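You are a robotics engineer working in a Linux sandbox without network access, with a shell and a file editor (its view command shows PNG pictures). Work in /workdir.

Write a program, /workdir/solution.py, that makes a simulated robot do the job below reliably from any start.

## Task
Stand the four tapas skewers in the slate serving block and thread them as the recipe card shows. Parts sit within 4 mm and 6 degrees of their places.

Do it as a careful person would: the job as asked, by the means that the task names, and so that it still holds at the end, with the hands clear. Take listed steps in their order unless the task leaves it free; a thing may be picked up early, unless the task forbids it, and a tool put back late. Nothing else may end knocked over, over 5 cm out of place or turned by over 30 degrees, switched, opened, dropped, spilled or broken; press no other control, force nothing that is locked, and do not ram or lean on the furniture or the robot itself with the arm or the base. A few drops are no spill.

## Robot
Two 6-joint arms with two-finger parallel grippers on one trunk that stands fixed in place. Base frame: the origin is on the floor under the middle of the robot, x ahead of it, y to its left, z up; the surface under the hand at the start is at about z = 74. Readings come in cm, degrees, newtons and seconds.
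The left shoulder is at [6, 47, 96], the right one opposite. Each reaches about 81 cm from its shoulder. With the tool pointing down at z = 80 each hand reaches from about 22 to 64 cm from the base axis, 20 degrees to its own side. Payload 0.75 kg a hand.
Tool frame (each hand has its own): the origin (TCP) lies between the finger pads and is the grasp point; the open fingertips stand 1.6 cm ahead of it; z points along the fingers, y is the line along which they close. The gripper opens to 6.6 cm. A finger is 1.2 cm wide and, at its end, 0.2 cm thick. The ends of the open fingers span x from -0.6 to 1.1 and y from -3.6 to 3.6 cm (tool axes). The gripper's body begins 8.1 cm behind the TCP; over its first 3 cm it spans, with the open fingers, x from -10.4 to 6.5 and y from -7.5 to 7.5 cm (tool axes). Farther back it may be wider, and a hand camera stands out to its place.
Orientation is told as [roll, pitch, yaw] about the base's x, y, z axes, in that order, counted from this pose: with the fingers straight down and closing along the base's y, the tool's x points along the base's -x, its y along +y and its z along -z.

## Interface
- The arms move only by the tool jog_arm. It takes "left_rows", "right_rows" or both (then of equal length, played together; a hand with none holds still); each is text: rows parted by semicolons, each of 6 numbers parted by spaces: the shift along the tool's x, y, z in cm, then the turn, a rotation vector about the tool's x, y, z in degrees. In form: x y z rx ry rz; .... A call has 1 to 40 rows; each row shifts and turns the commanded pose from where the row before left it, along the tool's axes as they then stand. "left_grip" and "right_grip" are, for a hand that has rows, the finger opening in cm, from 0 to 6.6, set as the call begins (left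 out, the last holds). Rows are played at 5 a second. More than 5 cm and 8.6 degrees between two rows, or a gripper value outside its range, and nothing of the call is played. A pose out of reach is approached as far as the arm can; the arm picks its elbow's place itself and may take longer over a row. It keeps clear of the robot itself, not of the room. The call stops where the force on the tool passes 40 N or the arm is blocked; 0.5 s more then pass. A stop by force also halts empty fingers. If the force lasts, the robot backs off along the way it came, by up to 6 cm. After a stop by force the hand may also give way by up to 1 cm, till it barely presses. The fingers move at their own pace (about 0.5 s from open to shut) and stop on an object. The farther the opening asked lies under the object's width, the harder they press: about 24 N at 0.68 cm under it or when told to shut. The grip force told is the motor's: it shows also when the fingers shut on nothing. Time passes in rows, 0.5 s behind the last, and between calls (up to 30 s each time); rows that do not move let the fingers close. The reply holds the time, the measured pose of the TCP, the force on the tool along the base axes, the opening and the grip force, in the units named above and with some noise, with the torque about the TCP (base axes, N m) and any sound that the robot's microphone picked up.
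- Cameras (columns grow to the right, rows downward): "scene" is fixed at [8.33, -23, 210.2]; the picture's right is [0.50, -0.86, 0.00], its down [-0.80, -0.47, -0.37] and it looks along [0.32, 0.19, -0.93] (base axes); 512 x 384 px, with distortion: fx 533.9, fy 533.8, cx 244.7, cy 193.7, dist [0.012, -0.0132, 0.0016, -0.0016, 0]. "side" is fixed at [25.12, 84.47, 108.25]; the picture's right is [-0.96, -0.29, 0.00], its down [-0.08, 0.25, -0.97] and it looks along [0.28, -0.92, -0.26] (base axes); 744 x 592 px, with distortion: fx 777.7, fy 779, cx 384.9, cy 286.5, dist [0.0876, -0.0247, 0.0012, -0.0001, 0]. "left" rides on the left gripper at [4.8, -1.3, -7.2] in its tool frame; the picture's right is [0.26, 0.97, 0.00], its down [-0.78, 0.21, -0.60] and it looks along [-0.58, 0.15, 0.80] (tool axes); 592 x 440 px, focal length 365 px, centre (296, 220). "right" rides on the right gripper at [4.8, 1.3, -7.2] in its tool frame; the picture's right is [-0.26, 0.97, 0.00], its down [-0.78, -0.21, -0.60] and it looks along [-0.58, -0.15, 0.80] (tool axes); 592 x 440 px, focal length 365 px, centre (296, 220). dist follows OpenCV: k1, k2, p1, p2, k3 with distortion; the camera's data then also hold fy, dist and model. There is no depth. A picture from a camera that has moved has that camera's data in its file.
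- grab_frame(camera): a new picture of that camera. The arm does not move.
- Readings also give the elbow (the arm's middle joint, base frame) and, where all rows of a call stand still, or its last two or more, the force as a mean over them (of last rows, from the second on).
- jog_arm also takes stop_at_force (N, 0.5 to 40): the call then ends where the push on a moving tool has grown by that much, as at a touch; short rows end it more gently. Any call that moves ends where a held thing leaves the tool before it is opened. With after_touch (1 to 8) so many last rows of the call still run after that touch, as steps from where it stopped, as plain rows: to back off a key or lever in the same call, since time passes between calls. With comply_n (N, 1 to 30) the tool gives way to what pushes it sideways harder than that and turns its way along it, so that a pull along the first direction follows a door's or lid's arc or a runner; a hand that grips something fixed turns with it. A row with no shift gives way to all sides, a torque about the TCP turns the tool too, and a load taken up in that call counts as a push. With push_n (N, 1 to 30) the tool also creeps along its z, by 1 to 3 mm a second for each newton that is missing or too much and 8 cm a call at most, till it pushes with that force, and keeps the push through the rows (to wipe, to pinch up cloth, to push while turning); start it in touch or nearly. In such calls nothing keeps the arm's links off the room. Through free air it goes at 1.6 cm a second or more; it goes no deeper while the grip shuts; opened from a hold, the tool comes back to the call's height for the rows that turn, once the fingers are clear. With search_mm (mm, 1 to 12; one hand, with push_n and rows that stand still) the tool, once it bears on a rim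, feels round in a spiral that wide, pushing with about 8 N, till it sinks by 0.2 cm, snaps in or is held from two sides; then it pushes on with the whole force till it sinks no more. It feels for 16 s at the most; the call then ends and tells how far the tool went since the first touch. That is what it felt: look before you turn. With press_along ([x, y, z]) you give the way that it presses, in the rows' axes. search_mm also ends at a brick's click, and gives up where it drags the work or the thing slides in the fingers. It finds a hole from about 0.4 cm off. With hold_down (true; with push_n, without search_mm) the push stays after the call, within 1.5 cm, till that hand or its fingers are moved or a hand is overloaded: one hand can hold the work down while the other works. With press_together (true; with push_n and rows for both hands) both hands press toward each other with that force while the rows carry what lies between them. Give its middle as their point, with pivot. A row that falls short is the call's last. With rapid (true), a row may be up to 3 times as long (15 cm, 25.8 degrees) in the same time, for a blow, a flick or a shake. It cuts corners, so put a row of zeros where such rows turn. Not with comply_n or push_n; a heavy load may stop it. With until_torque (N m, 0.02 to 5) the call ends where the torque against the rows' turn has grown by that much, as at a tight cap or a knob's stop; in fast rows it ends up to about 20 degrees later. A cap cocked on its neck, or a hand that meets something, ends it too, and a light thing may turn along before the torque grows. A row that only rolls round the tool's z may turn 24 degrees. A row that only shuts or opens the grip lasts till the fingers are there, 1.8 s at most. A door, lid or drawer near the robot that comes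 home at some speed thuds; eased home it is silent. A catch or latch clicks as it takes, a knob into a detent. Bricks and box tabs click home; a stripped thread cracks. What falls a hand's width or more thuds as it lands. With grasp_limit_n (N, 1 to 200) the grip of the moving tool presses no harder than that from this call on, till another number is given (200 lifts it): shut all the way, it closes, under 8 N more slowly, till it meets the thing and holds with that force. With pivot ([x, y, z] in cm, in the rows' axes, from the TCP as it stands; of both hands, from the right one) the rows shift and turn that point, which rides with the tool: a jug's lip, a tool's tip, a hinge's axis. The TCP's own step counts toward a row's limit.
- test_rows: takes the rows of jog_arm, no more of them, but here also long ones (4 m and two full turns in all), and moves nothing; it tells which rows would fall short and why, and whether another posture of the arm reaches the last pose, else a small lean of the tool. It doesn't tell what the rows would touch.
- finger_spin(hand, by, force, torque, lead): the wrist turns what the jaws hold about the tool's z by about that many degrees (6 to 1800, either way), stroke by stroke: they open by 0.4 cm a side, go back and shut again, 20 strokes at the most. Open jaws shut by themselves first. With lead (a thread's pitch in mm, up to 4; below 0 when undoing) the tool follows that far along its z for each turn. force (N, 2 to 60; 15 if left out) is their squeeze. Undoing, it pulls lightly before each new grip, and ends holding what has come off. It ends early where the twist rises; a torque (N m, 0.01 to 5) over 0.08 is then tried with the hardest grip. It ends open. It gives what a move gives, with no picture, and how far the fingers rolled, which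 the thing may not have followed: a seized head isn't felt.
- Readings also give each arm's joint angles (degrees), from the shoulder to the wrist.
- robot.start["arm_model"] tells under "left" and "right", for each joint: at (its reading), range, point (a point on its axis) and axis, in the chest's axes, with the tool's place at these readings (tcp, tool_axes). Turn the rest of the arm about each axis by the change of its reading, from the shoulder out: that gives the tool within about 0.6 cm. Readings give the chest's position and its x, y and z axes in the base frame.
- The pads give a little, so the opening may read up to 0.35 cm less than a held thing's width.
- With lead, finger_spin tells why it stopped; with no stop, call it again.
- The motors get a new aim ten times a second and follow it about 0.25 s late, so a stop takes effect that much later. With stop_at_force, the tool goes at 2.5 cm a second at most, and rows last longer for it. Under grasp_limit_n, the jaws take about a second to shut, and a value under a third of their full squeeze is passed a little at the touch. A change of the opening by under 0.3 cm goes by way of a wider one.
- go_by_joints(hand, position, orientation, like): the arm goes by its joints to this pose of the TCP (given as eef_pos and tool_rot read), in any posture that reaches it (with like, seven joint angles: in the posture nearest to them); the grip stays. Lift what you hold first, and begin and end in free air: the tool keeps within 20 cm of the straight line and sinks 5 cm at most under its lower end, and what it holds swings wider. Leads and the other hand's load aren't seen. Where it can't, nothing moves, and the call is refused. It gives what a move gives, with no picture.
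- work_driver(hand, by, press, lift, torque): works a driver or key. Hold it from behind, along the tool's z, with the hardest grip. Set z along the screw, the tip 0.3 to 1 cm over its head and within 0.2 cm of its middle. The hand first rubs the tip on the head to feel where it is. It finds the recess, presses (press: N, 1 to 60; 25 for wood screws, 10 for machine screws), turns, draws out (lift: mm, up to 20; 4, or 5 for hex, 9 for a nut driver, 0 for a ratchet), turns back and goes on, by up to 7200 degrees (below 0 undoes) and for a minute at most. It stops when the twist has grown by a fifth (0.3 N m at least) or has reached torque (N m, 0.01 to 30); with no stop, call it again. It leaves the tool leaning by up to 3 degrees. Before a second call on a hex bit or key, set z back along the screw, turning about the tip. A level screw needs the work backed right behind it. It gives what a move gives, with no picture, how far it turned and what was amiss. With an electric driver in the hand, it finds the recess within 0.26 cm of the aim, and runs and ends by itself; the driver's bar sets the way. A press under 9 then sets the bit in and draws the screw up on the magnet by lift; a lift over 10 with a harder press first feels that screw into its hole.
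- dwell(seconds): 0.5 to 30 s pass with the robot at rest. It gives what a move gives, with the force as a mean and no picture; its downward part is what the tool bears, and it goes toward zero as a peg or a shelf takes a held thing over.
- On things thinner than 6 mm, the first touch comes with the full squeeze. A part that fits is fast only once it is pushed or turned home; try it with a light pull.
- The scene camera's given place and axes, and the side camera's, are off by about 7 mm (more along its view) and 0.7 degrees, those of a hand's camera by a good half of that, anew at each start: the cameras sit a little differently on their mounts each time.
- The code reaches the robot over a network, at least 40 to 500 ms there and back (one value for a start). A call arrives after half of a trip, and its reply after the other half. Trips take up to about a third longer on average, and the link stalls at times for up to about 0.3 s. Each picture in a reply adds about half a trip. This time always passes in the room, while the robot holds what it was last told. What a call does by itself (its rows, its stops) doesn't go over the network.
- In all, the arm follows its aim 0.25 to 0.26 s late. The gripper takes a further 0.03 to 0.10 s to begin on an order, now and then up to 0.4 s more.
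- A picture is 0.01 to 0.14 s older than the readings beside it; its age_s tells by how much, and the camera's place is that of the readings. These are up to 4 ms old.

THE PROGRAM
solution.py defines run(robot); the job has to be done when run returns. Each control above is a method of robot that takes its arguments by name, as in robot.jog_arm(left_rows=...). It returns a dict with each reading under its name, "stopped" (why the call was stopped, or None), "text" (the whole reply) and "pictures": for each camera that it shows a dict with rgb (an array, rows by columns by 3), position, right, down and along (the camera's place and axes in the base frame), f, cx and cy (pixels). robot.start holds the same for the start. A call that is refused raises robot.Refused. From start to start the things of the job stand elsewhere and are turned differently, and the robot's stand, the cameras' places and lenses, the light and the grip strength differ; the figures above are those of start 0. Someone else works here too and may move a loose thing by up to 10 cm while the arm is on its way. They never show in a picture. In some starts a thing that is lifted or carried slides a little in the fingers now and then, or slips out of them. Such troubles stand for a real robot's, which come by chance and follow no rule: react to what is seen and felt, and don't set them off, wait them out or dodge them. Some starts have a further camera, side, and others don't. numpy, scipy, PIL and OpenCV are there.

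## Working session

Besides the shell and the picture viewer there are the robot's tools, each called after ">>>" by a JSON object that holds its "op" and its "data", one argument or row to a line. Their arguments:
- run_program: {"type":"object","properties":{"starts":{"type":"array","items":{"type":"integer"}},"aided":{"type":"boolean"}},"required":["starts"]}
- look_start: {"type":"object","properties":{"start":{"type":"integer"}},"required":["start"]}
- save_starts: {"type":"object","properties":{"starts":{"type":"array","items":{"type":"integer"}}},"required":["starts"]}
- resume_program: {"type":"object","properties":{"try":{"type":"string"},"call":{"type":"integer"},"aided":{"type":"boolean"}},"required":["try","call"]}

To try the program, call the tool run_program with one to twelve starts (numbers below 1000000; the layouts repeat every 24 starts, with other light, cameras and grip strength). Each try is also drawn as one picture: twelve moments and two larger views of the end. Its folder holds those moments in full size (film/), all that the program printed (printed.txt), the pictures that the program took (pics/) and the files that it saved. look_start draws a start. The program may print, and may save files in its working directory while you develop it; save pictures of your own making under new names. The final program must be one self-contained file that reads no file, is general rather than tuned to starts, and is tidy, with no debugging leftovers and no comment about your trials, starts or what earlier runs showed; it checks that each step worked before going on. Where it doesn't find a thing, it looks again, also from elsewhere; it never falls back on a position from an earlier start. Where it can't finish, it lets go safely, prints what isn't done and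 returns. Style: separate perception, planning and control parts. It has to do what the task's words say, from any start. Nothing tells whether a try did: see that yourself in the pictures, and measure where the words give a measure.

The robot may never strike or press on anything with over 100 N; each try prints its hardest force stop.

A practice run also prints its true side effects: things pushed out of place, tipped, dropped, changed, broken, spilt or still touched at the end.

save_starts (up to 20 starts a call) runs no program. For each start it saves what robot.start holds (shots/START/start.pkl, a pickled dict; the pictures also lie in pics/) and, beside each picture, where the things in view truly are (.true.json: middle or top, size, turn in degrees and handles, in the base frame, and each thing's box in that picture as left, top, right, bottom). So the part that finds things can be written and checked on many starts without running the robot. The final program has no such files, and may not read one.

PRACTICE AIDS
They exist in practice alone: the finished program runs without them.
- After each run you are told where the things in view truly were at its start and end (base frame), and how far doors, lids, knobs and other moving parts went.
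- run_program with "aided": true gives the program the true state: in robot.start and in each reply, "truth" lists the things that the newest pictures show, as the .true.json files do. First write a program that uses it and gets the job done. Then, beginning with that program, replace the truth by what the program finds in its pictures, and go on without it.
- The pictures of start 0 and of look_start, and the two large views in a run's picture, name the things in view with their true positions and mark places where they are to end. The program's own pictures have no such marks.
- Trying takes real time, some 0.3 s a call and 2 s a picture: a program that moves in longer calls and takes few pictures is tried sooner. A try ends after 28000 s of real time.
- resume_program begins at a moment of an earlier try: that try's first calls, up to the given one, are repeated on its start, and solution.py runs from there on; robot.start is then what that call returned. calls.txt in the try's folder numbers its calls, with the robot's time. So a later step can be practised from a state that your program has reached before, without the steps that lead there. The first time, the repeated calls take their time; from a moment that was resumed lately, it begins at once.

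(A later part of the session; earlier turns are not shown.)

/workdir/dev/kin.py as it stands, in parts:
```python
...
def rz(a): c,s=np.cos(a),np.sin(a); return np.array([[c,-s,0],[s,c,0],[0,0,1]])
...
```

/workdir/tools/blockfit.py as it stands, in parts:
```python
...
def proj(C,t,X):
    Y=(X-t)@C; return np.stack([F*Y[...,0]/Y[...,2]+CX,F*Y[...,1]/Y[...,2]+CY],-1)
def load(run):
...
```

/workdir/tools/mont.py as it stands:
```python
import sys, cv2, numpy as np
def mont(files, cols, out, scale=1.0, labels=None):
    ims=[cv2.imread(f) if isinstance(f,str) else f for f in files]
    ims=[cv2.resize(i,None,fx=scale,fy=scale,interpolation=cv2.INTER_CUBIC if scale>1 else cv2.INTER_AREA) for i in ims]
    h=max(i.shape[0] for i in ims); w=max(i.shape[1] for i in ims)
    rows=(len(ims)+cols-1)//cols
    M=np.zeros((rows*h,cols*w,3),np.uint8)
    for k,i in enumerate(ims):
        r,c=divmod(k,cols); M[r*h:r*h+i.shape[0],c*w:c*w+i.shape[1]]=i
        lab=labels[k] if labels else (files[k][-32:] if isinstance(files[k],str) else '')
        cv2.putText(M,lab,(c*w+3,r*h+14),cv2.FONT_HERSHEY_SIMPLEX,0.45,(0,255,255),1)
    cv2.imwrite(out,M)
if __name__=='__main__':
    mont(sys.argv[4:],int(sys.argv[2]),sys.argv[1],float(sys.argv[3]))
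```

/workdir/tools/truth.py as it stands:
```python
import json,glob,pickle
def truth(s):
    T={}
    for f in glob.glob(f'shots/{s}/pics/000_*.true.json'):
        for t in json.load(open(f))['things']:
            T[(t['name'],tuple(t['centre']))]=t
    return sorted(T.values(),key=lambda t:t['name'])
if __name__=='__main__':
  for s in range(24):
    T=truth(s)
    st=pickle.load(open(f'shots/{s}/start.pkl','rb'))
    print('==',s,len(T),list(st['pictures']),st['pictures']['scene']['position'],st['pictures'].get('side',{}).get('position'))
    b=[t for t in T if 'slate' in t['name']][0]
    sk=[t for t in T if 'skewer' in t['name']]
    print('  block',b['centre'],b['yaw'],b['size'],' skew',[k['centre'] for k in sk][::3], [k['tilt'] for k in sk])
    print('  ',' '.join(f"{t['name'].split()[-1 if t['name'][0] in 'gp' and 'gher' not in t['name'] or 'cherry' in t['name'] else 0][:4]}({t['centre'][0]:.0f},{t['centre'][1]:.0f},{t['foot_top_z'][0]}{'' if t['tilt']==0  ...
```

View /workdir/start0/pics/000_scene.png

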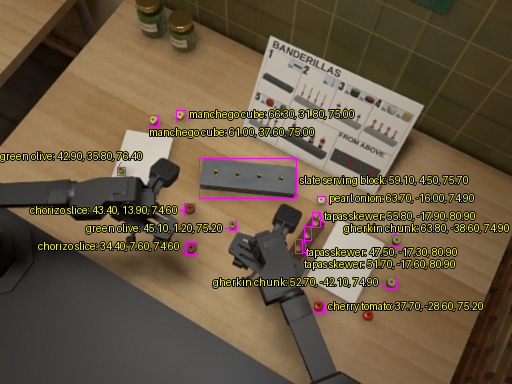

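View /workdir/start0/pics/000_side.png

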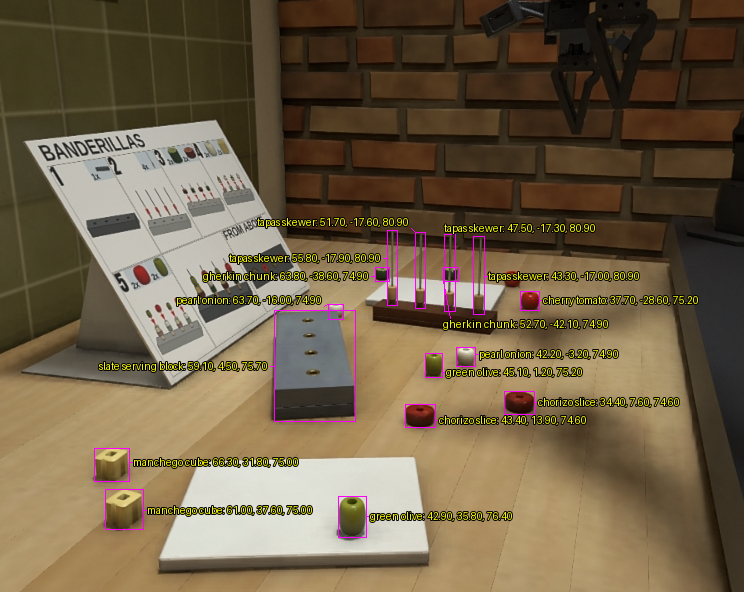

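```bash
cd /workdir && cat dev/kin.py && ls runs/007_start10 runs/007_start10/pics | head -30 && cat shots/0/pics/000_scene.true.json | head -c 2500; cat solution.py | tail -60
```

```text
import numpy as np
from scipy.spatial.transform import Rotation as Rot
R0=np.diag([-1.,1.,-1.])
def rpy2R(r): return Rot.from_euler('xyz',r,degrees=True).as_matrix()@R0
def R2rpy(R): return Rot.from_matrix(R@R0).as_euler('xyz',degrees=True)
def rx(a): c,s=np.cos(a),np.sin(a); return np.array([[1,0,0],[0,c,-s],[0,s,c]])
def ry(a): c,s=np.cos(a),np.sin(a); return np.array([[c,0,s],[0,1,0],[-s,0,c]])
def rz(a): c,s=np.cos(a),np.sin(a); return np.array([[c,-s,0],[s,c,0],[0,0,1]])
SH={'left':np.array([6.,47.,96.]),'right':np.array([6.,-47.,96.])}
L1=30.585;L2=30.0;L3=19.974;A0=np.arctan2(5.955,30)
TOOL=np.array([[0,0,1.],[0,1,0],[-1,0,0]])   # columns: tool axes in the last link's frame
def fk(hand,q):
    R=rz(q[0])@ry(q[1]); e=SH[hand]+R@np.array([5.955,0,30.])
    R=R@ry(q[2]); w=e+R@np.array([L2,0,0])
    R=R@rx(q[3])@ry(q[4])@rx(q[5])
    return w+R[:,0]*L3,R@TOOL
def ik(hand,p,R):
    w=p-R[:,2]*L3-SH[hand]; r=np.hypot(w[0],w[1]); d=np.linalg.norm(w)
    if d>L1+L2-1e-6: return None
    q0=np.arctan2(w[1],w[0]); el=np.arctan2(w[2],r)
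    up=el+np.arccos((L1*L1+d*d-L2*L2)/(2*L1*d)); q1=np.pi/2-up-A0
    dn=np.arccos((L2*L2+d*d-L1*L1)/(2*L2*d))-el; q2=dn-q1
    M=(rz(q0)@ry(dn)).T@R@TOOL.T
    q4=np.arccos(np.clip(M[0,0],-1,1)); q3=np.arctan2(M[1,0],-M[2,0]); q5=np.arctan2(M[0,1],M[0,2])
    return np.array([q0,q1,q2,q3,q4,q5])
def pose(az,tilt,roll=0.):
    """az: heading of fingers' lean, tilt from vertical, roll about tool z (deg)"""
    return rz(np.radians(az))@ry(-np.radians(tilt))@R0@rz(np.radians(roll))
runs/007_start10:
cal.pkl
calls.txt
film
film.png
log.pkl
pics
printed.txt
solution.py

runs/007_start10/pics:
000_left.json
000_left.png
000_right.json
000_right.png
000_scene.json
000_scene.png
000_side.json
000_side.png
006_left.json
006_left.png
009_left.json
009_left.png
013_left.json
013_left.png
016_left.json
016_left.png
019_left.json
019_left.png
023_left.json
{"time_s": 0.0, "things": [{"name": "slate serving block", "centre": [59.1, 4.5, 75.7], "size": [26.0, 8.0, 3.4], "yaw": 114.0, "tilt": 0, "foot_top_z": [74.0, 77.4], "box": [199, 158, 296, 198]}, {"name": "tapas skewer", "centre": [43.3, -17.0, 80.9], "size": [1.4, 1.4, 12.2], "yaw": -94.0, "tilt": 0, "foot_top_z": [74.8, 87.0]}, {"name": "chorizo slice", "centre": [34.4, 7.6, 74.6], "size": [3.0, 3.0, 1.3], "yaw": 29.0, "tilt": 0, "foot_top_z": [74.0, 75.3], "box": [186, 242, 197, 254]}, {"name": "manchego cube", "centre": [61.0, 37.6, 75.0], "size": [2.0, 2.0, 2.0], "yaw": -8.0, "tilt": 0, "foot_top_z": [74.0, 76.0], "box": [149, 115, 158, 126]}, {"name": "green olive", "centre": [42.9, 35.8, 76.4], "size": [2.0, 2.0, 2.4], "yaw": -137.0, "tilt": 0, "foot_top_z": [75.2, 77.6], "box": [117, 167, 125, 175]}, {"name": "tapas skewer", "centre": [47.5, -17.3, 80.9], "size": [1.4, 1.4, 12.2], "yaw": -94.0, "tilt": 0, "foot_top_z": [74.8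, 87.0], "box": [295, 239, 302, 253]}, {"name": "gherkin chunk", "centre": [63.8, -38.6, 74.9], "size": [2.4, 2.4, 1.8], "yaw": -1.0, "tilt": 0, "foot_top_z": [74.0, 75.8], "box": [391, 235, 401, 246]}, {"name": "pearl onion", "centre": [63.7, -16.0, 74.9], "size": [2.2, 2.2, 1.9], "yaw": -155.0, "tilt": 0, "foot_top_z": [74.0, 75.9], "box": [317, 196, 325, 205]}, {"name": "cherry tomato", "centre": [37.7, -28.6, 75.2], "size": [2.8, 2.8, 2.4], "yaw": 135.0, "tilt": 0, "foot_top_z": [74.0, 76.4], "box": [313, 301, 324, 312]}, {"name": "tapas skewer", "centre": [51.7, -17.6, 80.9], "size": [1.4, 1.4, 12.2], "yaw": -94.0, "tilt": 0, "foot_top_z": [74.8, 87.0], "box": [304, 226, 311, 240]}, {"name": "chorizo slice", "centre": [43.4, 13.9, 74.6], "size": [3.0, 3.0, 1.3], "yaw": 120.0, "tilt": 0, "foot_top_z": [74.0, 75.3], "box": [184, 203, 195, 215]}, {"name": "manchego cube", "centre": [66.3, 31.8, 75.0], "size": [2.0, 2.0, 2.0], "yaw": 180.0, "tilt": 0, "foot_top_z": [74.0, 76.0], "box": [176, 110, 185, 121]}, {"name": "green olive", "centre": [45.1, 1.2, 75.2], "size": [2.0, 2.0, 2.4], "yaw": -32.0, "tilt": 0, "foot_top_z": [74.0, 76.4], "box": [229, 221, 236, 230]}, {"name": "tapas skewer", "centre": [55.8, -17.9, 80.9], "size": [1.4, 1.4, 12.2], "yaw": -94.0, "tilt": 0, "foot_top_z": [74.8, 87.0], "box": [312, 212, 320, 227]}, {"name": "gherkin chunk", "centre": [52.7, -42.1, 74.9], "size": [2.4, 2.4, 1.8], "yaw": 100.0, "tilt": 0, "foot_top_z": [74.0, 75.8], "box": [385, 277, 396, 288]}, {"name": "pearl onion", "centre": [42            print('refused',e); return None
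        s.cp=np.array(p,float);s.cR=R;s.take(r);s.log('joints',r,tag);s.show('J'+tag); return r
    def look(s,cam=None,tag=''):
        r=s.robot.grab_frame(camera=cam or s.hand); d=clean(s.r); d.update(clean(r)); d['pictures']=r['pictures']; s.log('pic',d,tag); return r
def save(): pickle.dump(LOG,open('log.pkl','wb'))
def view_pose(h,c,az,tilt,roll,dist):
    cam=np.array([4.8,-1.3 if h=='left' else 1.3,-7.2]); al=np.array([-.578,.153 if h=='left' else -.153,.802])
    R=pose(az,tilt,roll); return c-R@al*dist-R@cam,R
def ok(h,p,R):
    q=ik(h,p,R)
    return not(q is None or q[4]<.3 or q[4]>2.1 or abs(q[5])>2.9 or np.linalg.norm(p-R[:,2]*L3-SH[h])>59.3)
def run(robot):
    rng=np.random.default_rng(1)
    T=robot.start['truth']
    B=[t for t in T if 'slate' in t['name']][0]
    c=np.array(B['centre'])+[0,0,1.7]
    arms={h:Arm(robot,h) for h in ('left','right')}
    park={'left':[25,40,104],'right':[25,-40,104]}
    for h,a in arms.items(): a.joints(park[h],R0)
    for h,a in arms.items():
        poses=[]
        while len(poses)<12:
            az=np.degrees(np.arctan2(c[1]-SH[h][1],c[0]-6))+rng.uniform(-45,45)
            p,R=view_pose(h,c+np.r_[rng.uniform(-3,3,2),0],az,rng.uniform(0,40),rng.choice([0,1])*rng.uniform(-160,160),rng.uniform(24,34))
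            if not ok(h,p,R) or p[2]<93 or p[0]<25 or (R@[-.578,0,.8])[2]>-.5: continue
            poses.append((ik(h,p,R)[5],p,R))
        poses.sort(key=lambda x:x[0])
        for _,p,R in poses:
            if a.joints(p,R) is None: continue
            a.go(p,hold=1); a.look(tag='cal')
        a.joints([38,30 if h=='left' else -38,92],R0)
        for g in (6.6,5.5,4.4,3.3,2.2,1.1,0.3,0,6.6):
            a.go(a.cp,hold=3,grip=g); a.look(tag='finger')
        a.joints(park[h],R0)
    L=arms['left'];A=arms['right']
    L.joints([30,26,108],pose(-52,8)); L.go(L.cp,hold=1); L.look(tag='bg')
    for lean,tp,az in ((88,[50,6,96],45),(45,[47,4,90],45)):
        if lean<60: A.joints(np.array(tp)+[0,0,5],pose(az,lean,80))
        for roll in (range(-160,161,20) if lean>60 else range(80,-81,-20)):
            A.joints(np.array(tp)+[0,0,0 if lean>60 else 2],pose(az,lean,roll)); A.go(A.cp,hold=1); L.take(A.r); L.look(tag='hull')
    A.joints([35,-10,102],R0)
    L.joints(park['left'],R0);A.joints(park['right'],R0)
    S=[t for t in T if 'skewer' in t['name']]
    for t in T:
        if 'slate' in t['name'] or ('skewer' in t['name'] and t is not S[0]): continue
        c=np.array(t['centre']); h='left' if c[1]>0 else 'right'; a=arms[h]
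        near=min(np.linalg.norm(c[:2]-np.array(s['centre'][:2])) for s in S)
        if 'skewer' not in t['name'] and near<20: continue
        az=np.degrees(np.arctan2(c[1]-SH[h][1],c[0]-6))
        ps=[]
        for da,tilt,roll in ((0,30,0),(0,5,0),(30,-15,0),(0,25,160)):
            if 'skewer' in t['name']:
                p,R=view_pose(h,c,az+da,tilt,roll,19); p[2]=max(p[2],91)
            else: p,R=view_pose(h,c,az+da,tilt,roll,17 if roll else 14); p[2]=max(p[2],81 if roll else 79.5)
            if ok(h,p,R) and ok(h,p*[1,1,0]+[0,0,92],R): ps.append((p,R))
        for p,R in ps:
            if a.joints(p*[1,1,0]+[0,0,92],R) is None: continue
            a.go(p,hold=1); a.look(tag='close'); a.go(p*[1,1,0]+[0,0,92])
        a.joints(park[h],R0)
    save()
```

```bash
cd /workdir && cat tools/calrun.py && cat tools/fingerfit.py && python3 -c "
import sys; sys.path.insert(0,'tools')
from blockfit import *
from mont import mont
P=[p for p in load('runs/007_start10') if p['e']['tag']=='close']
print(len(P))
mont([p['file'] for p in P[:9]],3,'view/a.png',0.9)
from truth import truth
for t in truth(10): print(t['name'],t['centre'],t['yaw'],t['tilt'])
"
```

```text
import sys; sys.path.insert(0,'tools')
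from errmodel import *
def calrun(run,kind='jb'):
    pics=load(run); B=[t for e in pics for t in e['e']['r']['truth'] if 'slate' in t['name']][0]; X={}
    for h in ('left','right'):
        al=[p for p in pics if p['cam']==h]
        for p in al:
            r=p['e']['r']; p['q']=ik(h,np.array(r[h+'_eef_pos']),rpy2R(r[h+'_tool_rot'])); p['ax']=axes(h,p['q'])
        ps=[p for p in al if p['e']['tag'] in('cal','','small')]; ims=[cv2.imread(p['file']) for p in ps]
        mask=cv2.dilate((np.percentile(np.array(ims[:16]).max(3),80,axis=0)<75).astype(np.uint8),np.ones((7,7)))>0
        x=np.zeros(30)
        for it in range(3):
            for p,im in zip(ps,ims):
                try: C,t,P,Q,N,sd,fr=fit(im,mask,*model(h,p,x,kind),np.array(B['centre']),B['yaw']); p.update(P=P,Q=Q,N=N,fr=fr)
                except Exception: p.update(fr=0)
            good=[p for p in ps if p['fr']>.93 and len(p['P'])>120]
            x,sd=solve(h,good,kind)
        print(h,len(good),sd,x[:12],x[24:27]); X[h]=x
        for p in al: p['Ct'],p['tt']=model(h,p,x,kind)
    pickle.dump((pics,X),open(run+'/cal.pkl','wb'))
if __name__=='__main__': calrun(sys.argv[1])
import sys; sys.path.insert(0,'tools')
from blockfit import *
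def mount(r,h,cam):
    R=rpy2R(r[h+'_tool_rot']); C=np.c_[cam['right'],cam['down'],cam['along']]; u,s,v=np.linalg.svd(R.T@C)
    return u@v,R.T@(np.array(cam['position'])-r[h+'_eef_pos'])
P=load('runs/006_start17'); p=[p for p in P if p['e']['tag']=='finger'][9]
C,t=mount(p['e']['r'],'right',p['e']['r']['cams']['right'])
def tri(obs):
    r=least_squares(lambda X:np.concatenate([proj(C,t,np.array([X[0],s*(X[1]+w/2),X[2]]))-u for s,w,u in obs]),[0,0,0.]); return r.x,np.abs(r.fun).max()
print('A',tri([(-1,6.6,(183,181)),(1,6.6,(419,123)),(-1,2.21,(256,163)),(1,2.21,(335,143))]))
print('B',tri([(-1,6.6,(197,208)),(1,6.6,(421,156)),(-1,2.21,(266,190)),(1,2.21,(339,172))]))
print('apex',tri([(-1,6.6,(170,236)),(1,6.6,(449,176)),(-1,2.21,(250,219)),(1,2.21,(357,208))]))
print('A2',tri([(-1,6.6,(30,312)),(1,6.6,(568,196)),(-1,2.21,(160,284)),(1,2.21,(399,236))]))
def line(obs,X0,z):
    def res(X):
        o=[]
        for s,w,u in obs:
            a,b=[proj(C,t,np.array([Y[0],s*(Y[1]+w/2),Y[2]])) for Y in (X0,[X[0],X[1],z])]; d=(b-a)/np.linalg.norm(b-a); o.append(d[0]*(u-a)[1]-d[1]*(u-a)[0])
        return o
    r=least_squares(res,[0,.5]); return r.x,np.abs(r.fun).max()
A=tri([(-1,6.6,(183,181)),(1,6.6,(419,123)),(-1,2.21,(256,163)),(1,2.21,(335,143))])[0];B=tri([(-1,6.6,(197,208)),(1,6.6,(421,156)),(-1,2.21,(266,190)),(1,2.21,(339,172))])[0]
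print('B2',line([(-1,6.6,(153,440)),(1,6.6,(571,440)),(-1,2.21,(250,440)),(1,2.21,(432,440))],B,-4))
print('O',line([(-1,6.6,(8,280)),(1,6.6,(592,138)),(-1,2.21,(56,293)),(1,2.21,(538,196))],A+[0,.08,0],-3))
print(t)
# edge-based refinement over many cameras
cams=[]
for run in ('runs/006_start17','runs/007_start10'):
    P=load(run)
    for h in ('left','right'):
        ps=[p for p in P if p['e']['tag']=='finger' and p['cam']==h]
        cams.append((mount(ps[0]['e']['r'],h,ps[0]['e']['r']['cams'][h]),[(cv2.imread(p['file']),p['e']['r'][h+'_grip_width']) for p in ps[:5]],h))
for s in range(24):
    st=pickle.load(open(f'shots/{s}/start.pkl','rb'))
    for h in ('left','right'): cams.append((mount(st,h,st['pictures'][h]),[(st['pictures'][h]['rgb'][...,::-1],st[h+'_grip_width'])],h))
g=np.array([.75,0,1.6, -.45,0,1.6, -1.9,.5, .08,1.9,2.1, -.0,0,0])
def segs(g):
    A=g[0:3];B=g[3:6];B2=np.array([g[6],g[7],-4]);A1=A+[0,g[8],0];O=np.array([g[9],g[10],-3.])
    return [(A,B,.2,.8,8),(B,B2,.04,.9,30),(A1,O,.05,.6,24)]
def pts(g,w):
    o=[];d=[]
    for s in (-1,1):
        for a,b,l,h,n in segs(g):
            X=a+(b-a)*np.linspace(l,h,n)[:,None]; o.append((X+[0,w/2,0])*[1,s,1]); d.append(np.tile((b-a)*[1,s,1],(n,1)))
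    return np.concatenate(o),np.concatenate(d)
g[:3]=A;g[3:6]=B;g[6:8]=line([(-1,6.6,(153,440)),(1,6.6,(571,440)),(-1,2.21,(250,440)),(1,2.21,(432,440))],B,-4)[0];g[9:11]=line([(-1,6.6,(8,280)),(1,6.6,(592,138)),(-1,2.21,(56,293)),(1,2.21,(538,196))],A+[0,.08,0],-3)[0]
def cam(c,m): return c[0][0]@Rot.from_rotvec(np.radians(m[:3])).as_matrix(),c[0][1]+m[3:]
def meas(c,m,rad):
    out=[]
    for im,w in c[1]:
        I=cv2.GaussianBlur(im.astype(np.float32).mean(2),(0,0),.8); X,D=pts(g,w); u=proj(*cam(c,m),X); d=proj(*cam(c,m),X+D*.01)-u; n=d[:,::-1]*[-1,1]/np.linalg.norm(d,axis=1)[:,None]
        cen=proj(*cam(c,m),np.c_[0*X[:,0]+.2,np.sign(X[:,1])*(w/2+.3),0*X[:,0]]); n*=np.sign(((u-cen)*n).sum(1))[:,None]
        s=np.arange(-rad,rad+.1,.5);S=u[:,None]+s[None,:,None]*n[:,None]; V=map_coordinates(I,[S[...,1],S[...,0]],order=1,cval=np.nan); G=gaussian_filter1d(np.gradient(V,axis=1),1,axis=1)
        ok=np.isfinite(G).all(1); G=np.nan_to_num(G); k=(G*(np.nan_to_num(V)<140)*(np.roll(np.nan_to_num(V),5,1)<70))[:,1:-1].argmax(1)+1;i=np.arange(len(X)); off=s[k]+np.clip(.25*(G[i,k-1]-G[i,k+1])/np.minimum(G[i,k-1]-2*G[i,k]+G[i,k+1],-1e-6),-.5,.5); ok&=G[i,k]>4
        out.append((w,ok,u+off[:,None]*n,n))
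    return out
def res(c,m,g,M): return np.concatenate([((proj(*cam(c,m),pts(g,w)[0])-q)*n).sum(1)[ok] for w,ok,q,n in M])
ms=np.zeros((len(cams),6)); sig=np.array([.3,.3,.3,.3,.3,.3])
for it,rad in enumerate((45,25,10,5,4,4)):
    Ms=[meas(c,m,rad) for c,m in zip(cams,ms)]
    for k,c in enumerate(cams): ms[k]=least_squares(lambda m:np.r_[res(c,m,g,Ms[k]),m/sig*2],ms[k],loss='soft_l1',f_scale=max(rad/10,.5)).x
    if it>=2:
      for _ in range(6):
        H=np.eye(14)*1e-3;b=np.zeros(14);keep=[]
        for k,c in enumerate(cams):
            r=res(c,ms[k],g,Ms[k]);Jm=np.array([(res(c,ms[k]+e*1e-4,g,Ms[k])-r)/1e-4 for e in np.eye(6)]).T;Jg=np.array([(res(c,ms[k],g+e*1e-4,Ms[k])-r)/1e-4 for e in np.eye(14)]).T
            W=1/(1+(r/.5)**2);Hm=Jm.T@(Jm*W[:,None])+np.diag(4/sig**2);Hc=Jm.T@(Jg*W[:,None]);bm=Jm.T@(W*r)+4*ms[k]/sig**2
            H+=Jg.T@(Jg*W[:,None])-Hc.T@np.linalg.solve(Hm,Hc);b+=Jg.T@(W*r)-Hc.T@np.linalg.solve(Hm,bm);keep.append((Hm,Hc,bm))
        dg=-np.linalg.solve(H,b);g=g+dg
        for k,(Hm,Hc,bm) in enumerate(keep): ms[k]-=np.linalg.solve(Hm,bm+Hc@dg)
np.set_printoptions(precision=3)
print(g[:11]); print('rms',np.array([np.median(np.abs(res(c,m,g,M))) for c,m,M in zip(cams,ms,Ms)]).round(2)); print(ms[:4]); print(ms.mean(0),ms.std(0))
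14
cherry tomato [63.9, -35.0, 75.2] -28.0 0
chorizo slice [45.1, 17.1, 75.8] -58.0 0
chorizo slice [64.0, -5.6, 74.6] 142.0 0
gherkin chunk [62.5, -13.8, 74.9] -154.0 0
gherkin chunk [55.0, -37.4, 76.1] 168.0 0
green olive [34.0, 17.5, 76.4] 134.0 0
green olive [57.1, 17.8, 75.0] -76.0 84
manchego cube [60.7, 28.4, 75.0] -30.0 0
manchego cube [68.1, 8.7, 75.0] 124.0 0
pearl onion [66.9, -25.5, 74.9] -64.0 0
pearl onion [43.7, -49.8, 74.9] -147.0 0
slate serving block [43.0, -1.4, 75.7] -143.0 0
tapas skewer [42.5, -21.8, 80.9] -71.0 0
tapas skewer [46.5, -20.5, 80.9] -71.0 0
tapas skewer [50.5, -19.2, 80.9] -71.0 0
tapas skewer [54.5, -17.8, 80.9] -71.0 0
```

View /workdir/view/a.png

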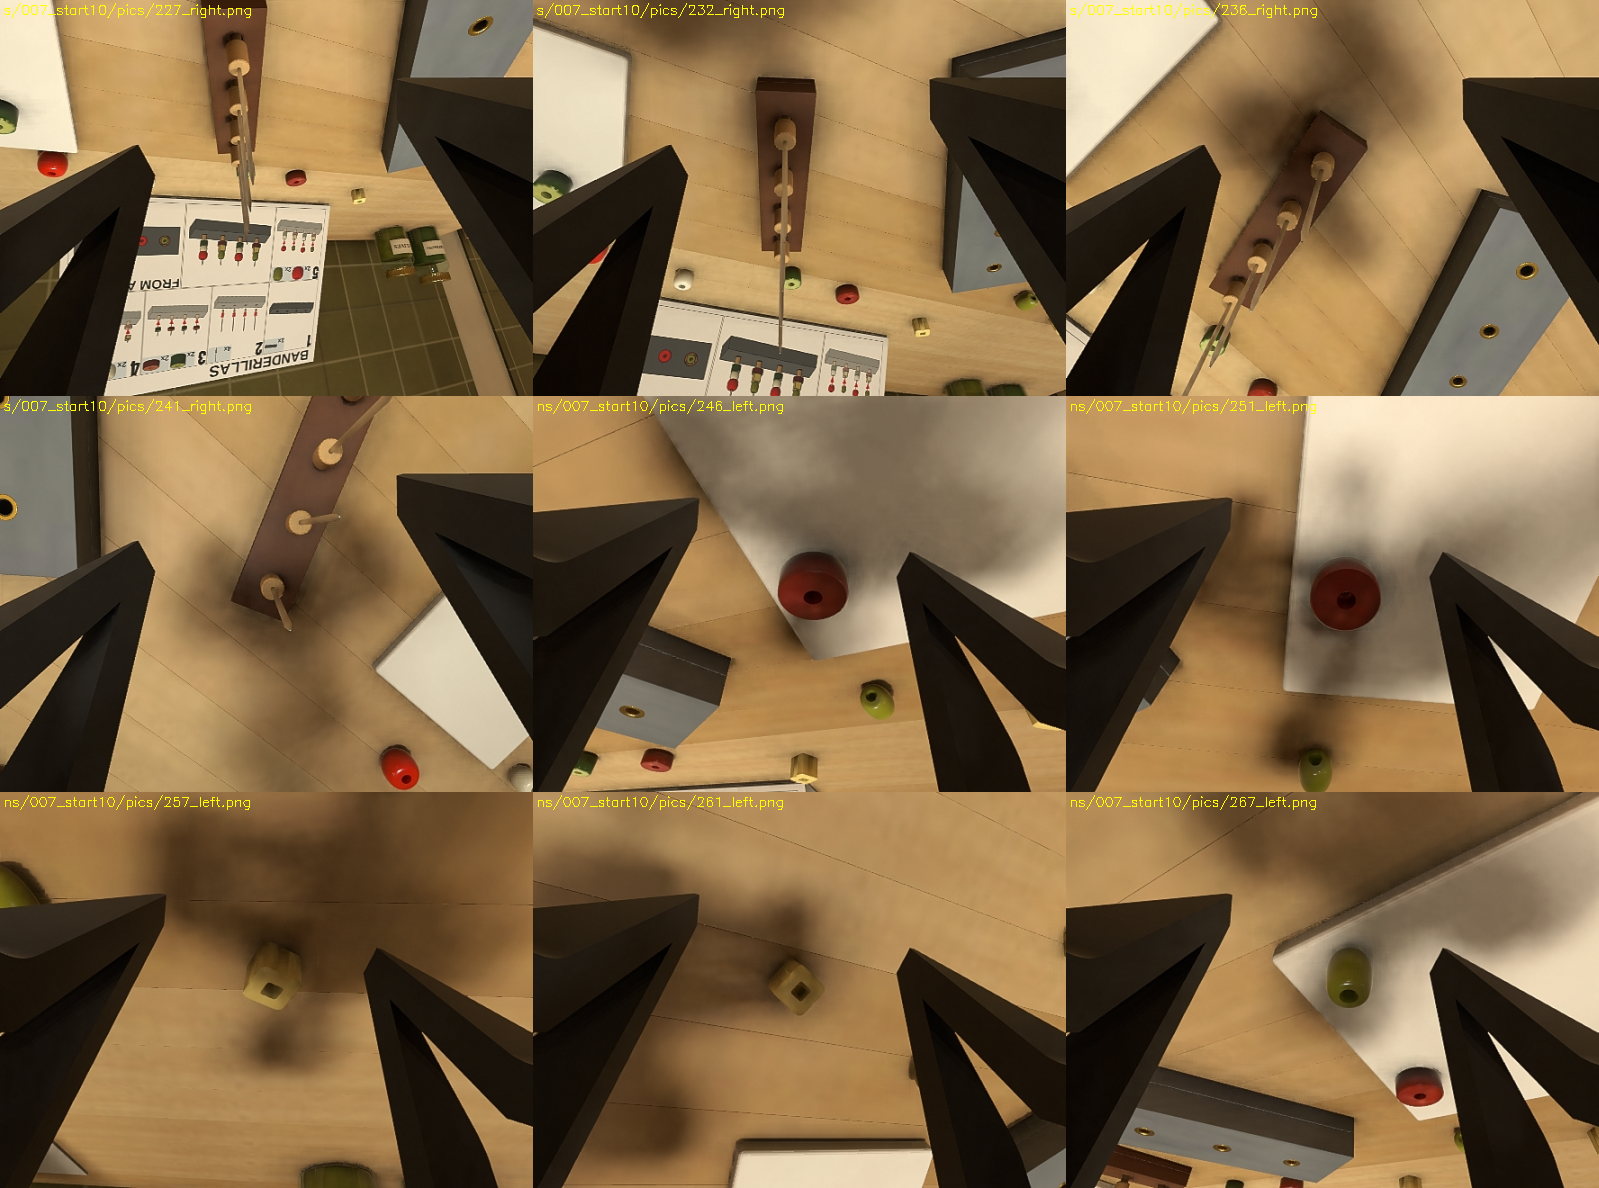

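```bash
cd /workdir && cat > tools/rectify.py <<'EOF'
import sys; sys.path.insert(0,'tools')
from blockfit import *
def rect(p,o,ex,ey,W,H,s):
    im=cv2.imread(p['file']); u,v=np.meshgrid((np.arange(int(W*s))-W*s/2)/s,(np.arange(int(H*s))-H*s/2)/s)
    X=np.array(o)+u[...,None]*np.array(ex)+v[...,None]*np.array(ey); q=proj(p['Ct'],p['tt'],X).astype(np.float32)
    return cv2.remap(im,q[...,0],q[...,1],cv2.INTER_CUBIC)
def grid(im,s,step=1):
    h,w=im.shape[:2]; im=im.copy()
    for k in range(-60,61,step):
        for j in range(-60,61,step): cv2.circle(im,(int(w/2+k*s),int(h/2+j*s)),1 if (k%5 or j%5) else 2,(255,0,255) if (k%5 or j%5) else (255,0,0),-1)
    return im
EOF
python3 -c "
import sys; sys.path.insert(0,'tools')
from rectify import *
from mont import mont
st=pickle.load(open('shots/3/start.pkl','rb'))
for c,p in st['pictures'].items(): print(c,{k:v for k,v in p.items() if k!='rgb'})
P,X=pickle.load(open('runs/007_start10/cal.pkl','rb'))
cal=[p for p in P if p['e']['tag']=='cal' and p.get('fr',0)>.95]
R=rz(np.radians(-143))
a=np.median([rect(p,[43,-1.4,77.4],R[:,0],-R[:,1],30,10,40) for p in cal],0).astype(np.uint8)
cl=[p for p in P if p['e']['tag']=='close']
R=rz(np.radians(19)); c=np.array([48.5,-19.85,0])
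ims=[grid(a,40)]
for z in (76.4,): 
  for p in (cl[1],cl[2],cl[3]): ims.append(grid(rect(p,c+[0,0,z],R[:,0],-R[:,1],30,7,40),40))
cv2.imwrite('view/a.png',np.vstack(ims))
"
```

```text
scene {'position': array([ 10.11, -32.97, 212.02]), 'right': array([ 0.69, -0.72,  0.  ]), 'down': array([-0.66, -0.64, -0.39]), 'along': array([ 0.28,  0.27, -0.92]), 'f': 533.9, 'cx': 244.7, 'cy': 193.7, 'fy': 533.8, 'dist': array([ 0.01, -0.01,  0.  , -0.  ,  0.  ]), 'model': 'radial', 'age_s': 0.115}
right {'position': array([ 28.18, -11.37, 112.46]), 'right': array([ 0.25,  0.97, -0.01]), 'down': array([ 0.78, -0.19,  0.59]), 'along': array([ 0.57, -0.16, -0.81]), 'f': 364.6, 'cx': 296.0, 'cy': 220.0, 'age_s': 0.115}
left {'position': array([ 27.23,  13.84, 110.33]), 'right': array([-0.25,  0.97,  0.01]), 'down': array([0.78, 0.2 , 0.59]), 'along': array([ 0.57,  0.16, -0.81]), 'f': 364.6, 'cx': 296.0, 'cy': 220.0, 'age_s': 0.114}
side {'position': array([ 15.61,  84.89, 124.7 ]), 'right': array([-0.94, -0.33,  0.  ]), 'down': array([-0.15,  0.42, -0.9 ]), 'along': array([ 0.3 , -0.85, -0.44]), 'f': 677.8, 'cx': 384.9, 'cy': 286.5, 'fy': 678.9, 'dist': array([ 0.09, -0.02,  0.  , -0.  ,  0.  ]), 'model': 'radial', 'age_s': 0.105}
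```

View /workdir/view/a.png

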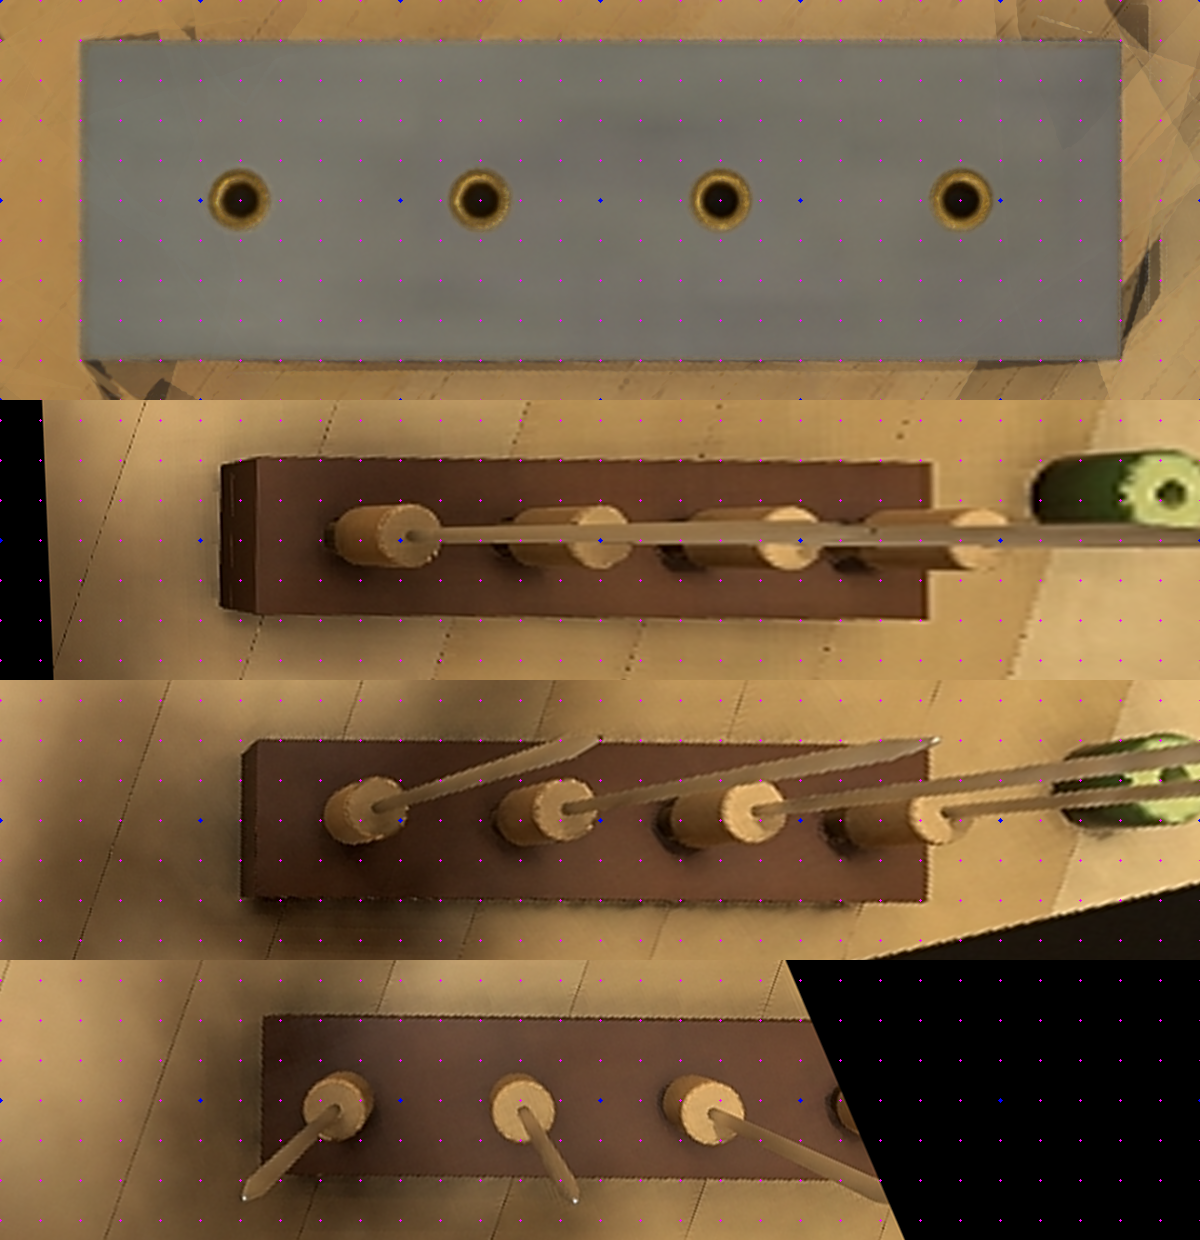

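```bash
cd /workdir && python3 -c "
import sys; sys.path.insert(0,'tools')
from rectify import *
from mont import mont
P,X=pickle.load(open('runs/007_start10/cal.pkl','rb'))
S=np.array([[42.5,-21.8,81],[46.5,-20.5,81],[50.5,-19.2,81],[54.5,-17.8,81]])
c=[]
for p in P:
  if p['e']['tag'] in('cal','close','bg'):
    for s in S[[0,3]]:
      u=proj(p['Ct'],p['tt'],s+[[0,0,-6],[0,0,6]]); d=p['tt']-s
      if (u>0).all() and (u<[592,440]).all() and d@p['Ct'][:,2]<0: c.append((np.linalg.norm(u[0]-u[1]),p,s))
c.sort(key=lambda x:-x[0])
ims=[]
for l,p,s in c[:6]:
  d=p['tt']-s; print(l,p['file'],np.degrees(np.arctan2(d[2],np.hypot(d[0],d[1])))); d[2]=0; d/=np.linalg.norm(d)
  ims.append(grid(rect(p,s,np.cross([0,0,1],d),[0,0,-1],4,15,60),60))
cv2.imwrite('view/a.png',np.hstack(ims))
cal=[p for p in P if p['e']['tag']=='cal']
mont([p['file'] for p in cal[::2]],4,'view/b.png',0.7)
"
```

```text
178.18892827204292 runs/007_start10/pics/227_right.png 39.86535378643569
143.87014760060362 runs/007_start10/pics/232_right.png 52.68030550689532
138.5063204106556 runs/007_start10/pics/232_right.png 32.460352975078294
132.8051602085449 runs/007_start10/pics/107_right.png 38.3880530497321
131.2042515655915 runs/007_start10/pics/019_left.png 28.740870421396593
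129.81423413918867 runs/007_start10/pics/094_right.png 30.69594817939534
```

View /workdir/view/a.png

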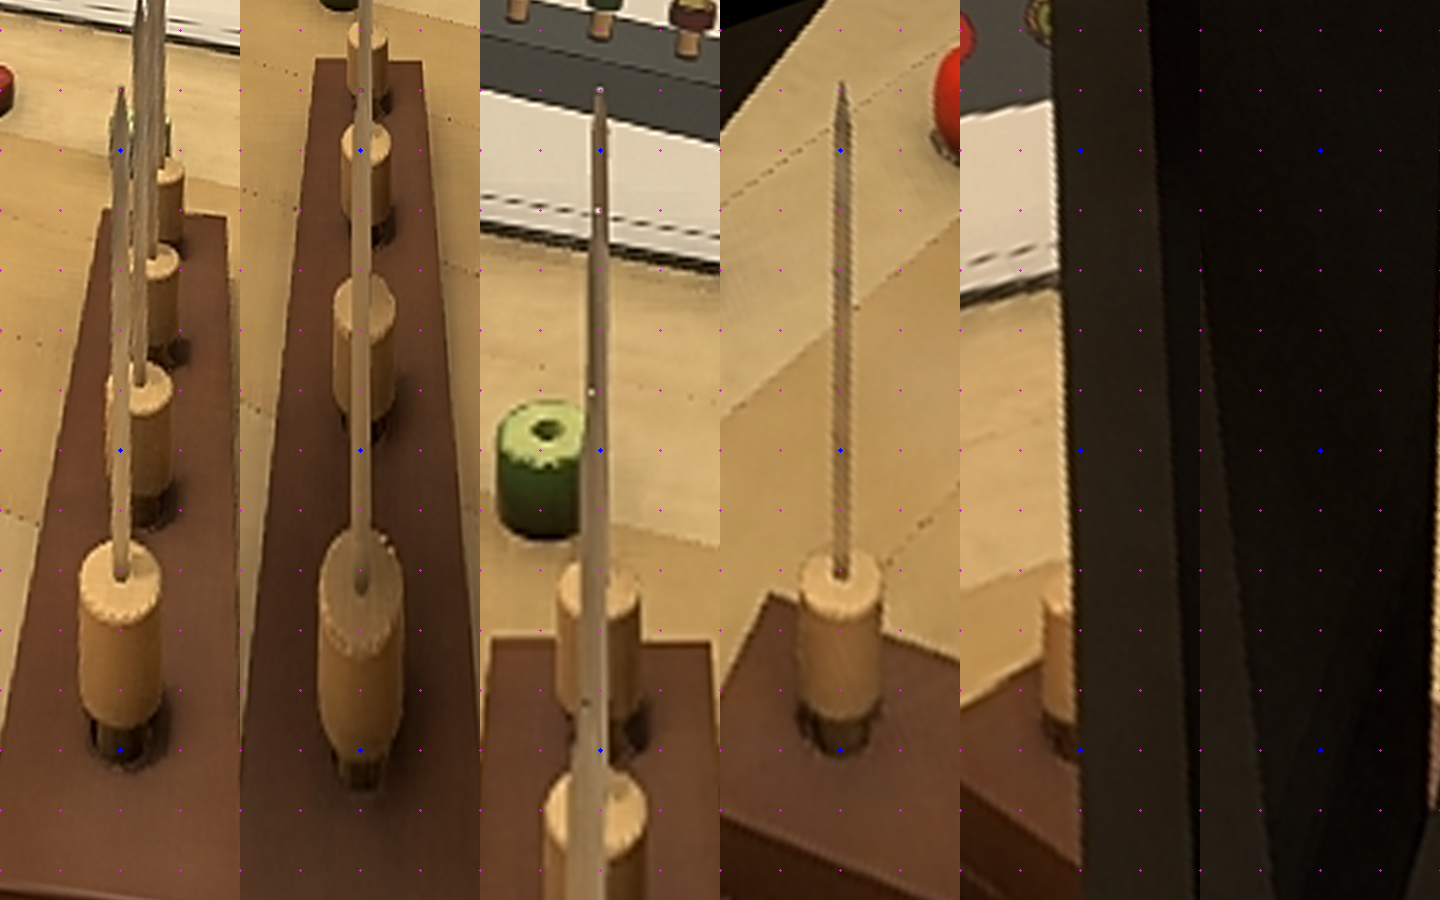

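View /workdir/view/b.png

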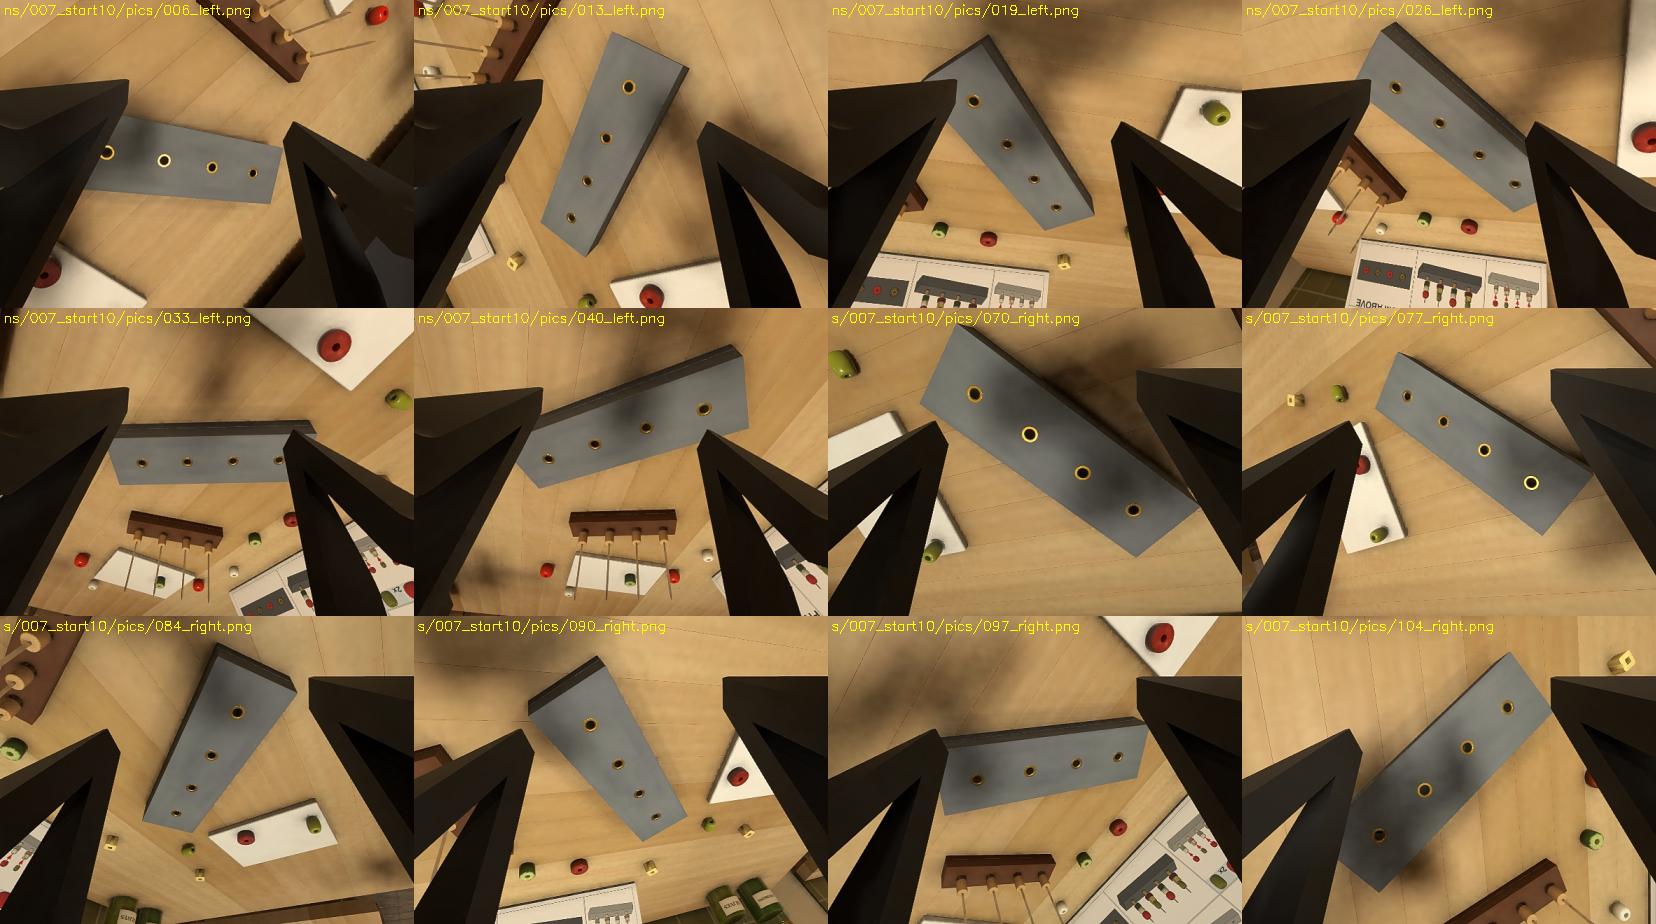

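```bash
cd /workdir && python3 -c "
import sys; sys.path.insert(0,'tools')
from rectify import *
from mont import mont
P,X=pickle.load(open('runs/007_start10/cal.pkl','rb'))
cal=[p for p in P if p['e']['tag']=='cal']
s=10
out=[]
for z in (75.2,):
  st=[]
  for p in cal:
    a=rect(p,[50,0,z],[0,-1,0],[-1,0,0],130,90,s).astype(np.float32)
    u,v=np.meshgrid((np.arange(1300)-650)/s,(np.arange(900)-450)/s); Xw=np.stack([50-v,-u,0*u+z],-1)
    a[(a.max(2)<55)|(((Xw-p['tt'])@p['Ct'][:,2])<1)]=np.nan; st.append(a.astype(np.float16))
  m=np.concatenate([np.nanmedian(np.array([a[k:k+100] for a in st],np.float32),0) for k in range(0,900,100)])
  m=np.nan_to_num(m).astype(np.uint8)
  for k in range(-60,61,5):
    for j in range(-40,41,5): cv2.circle(m,(650+k*s,450+j*s),2 if (k%10==0 and j%10==0) else 1,(255,0,0),-1)
cv2.imwrite('view/a.png',m)
mont(['shots/10/pics/000_scene.png','shots/10/pics/000_side.png'],2,'view/b.png',1.15)
" 2>/dev/null
```

```text
(no output)
```

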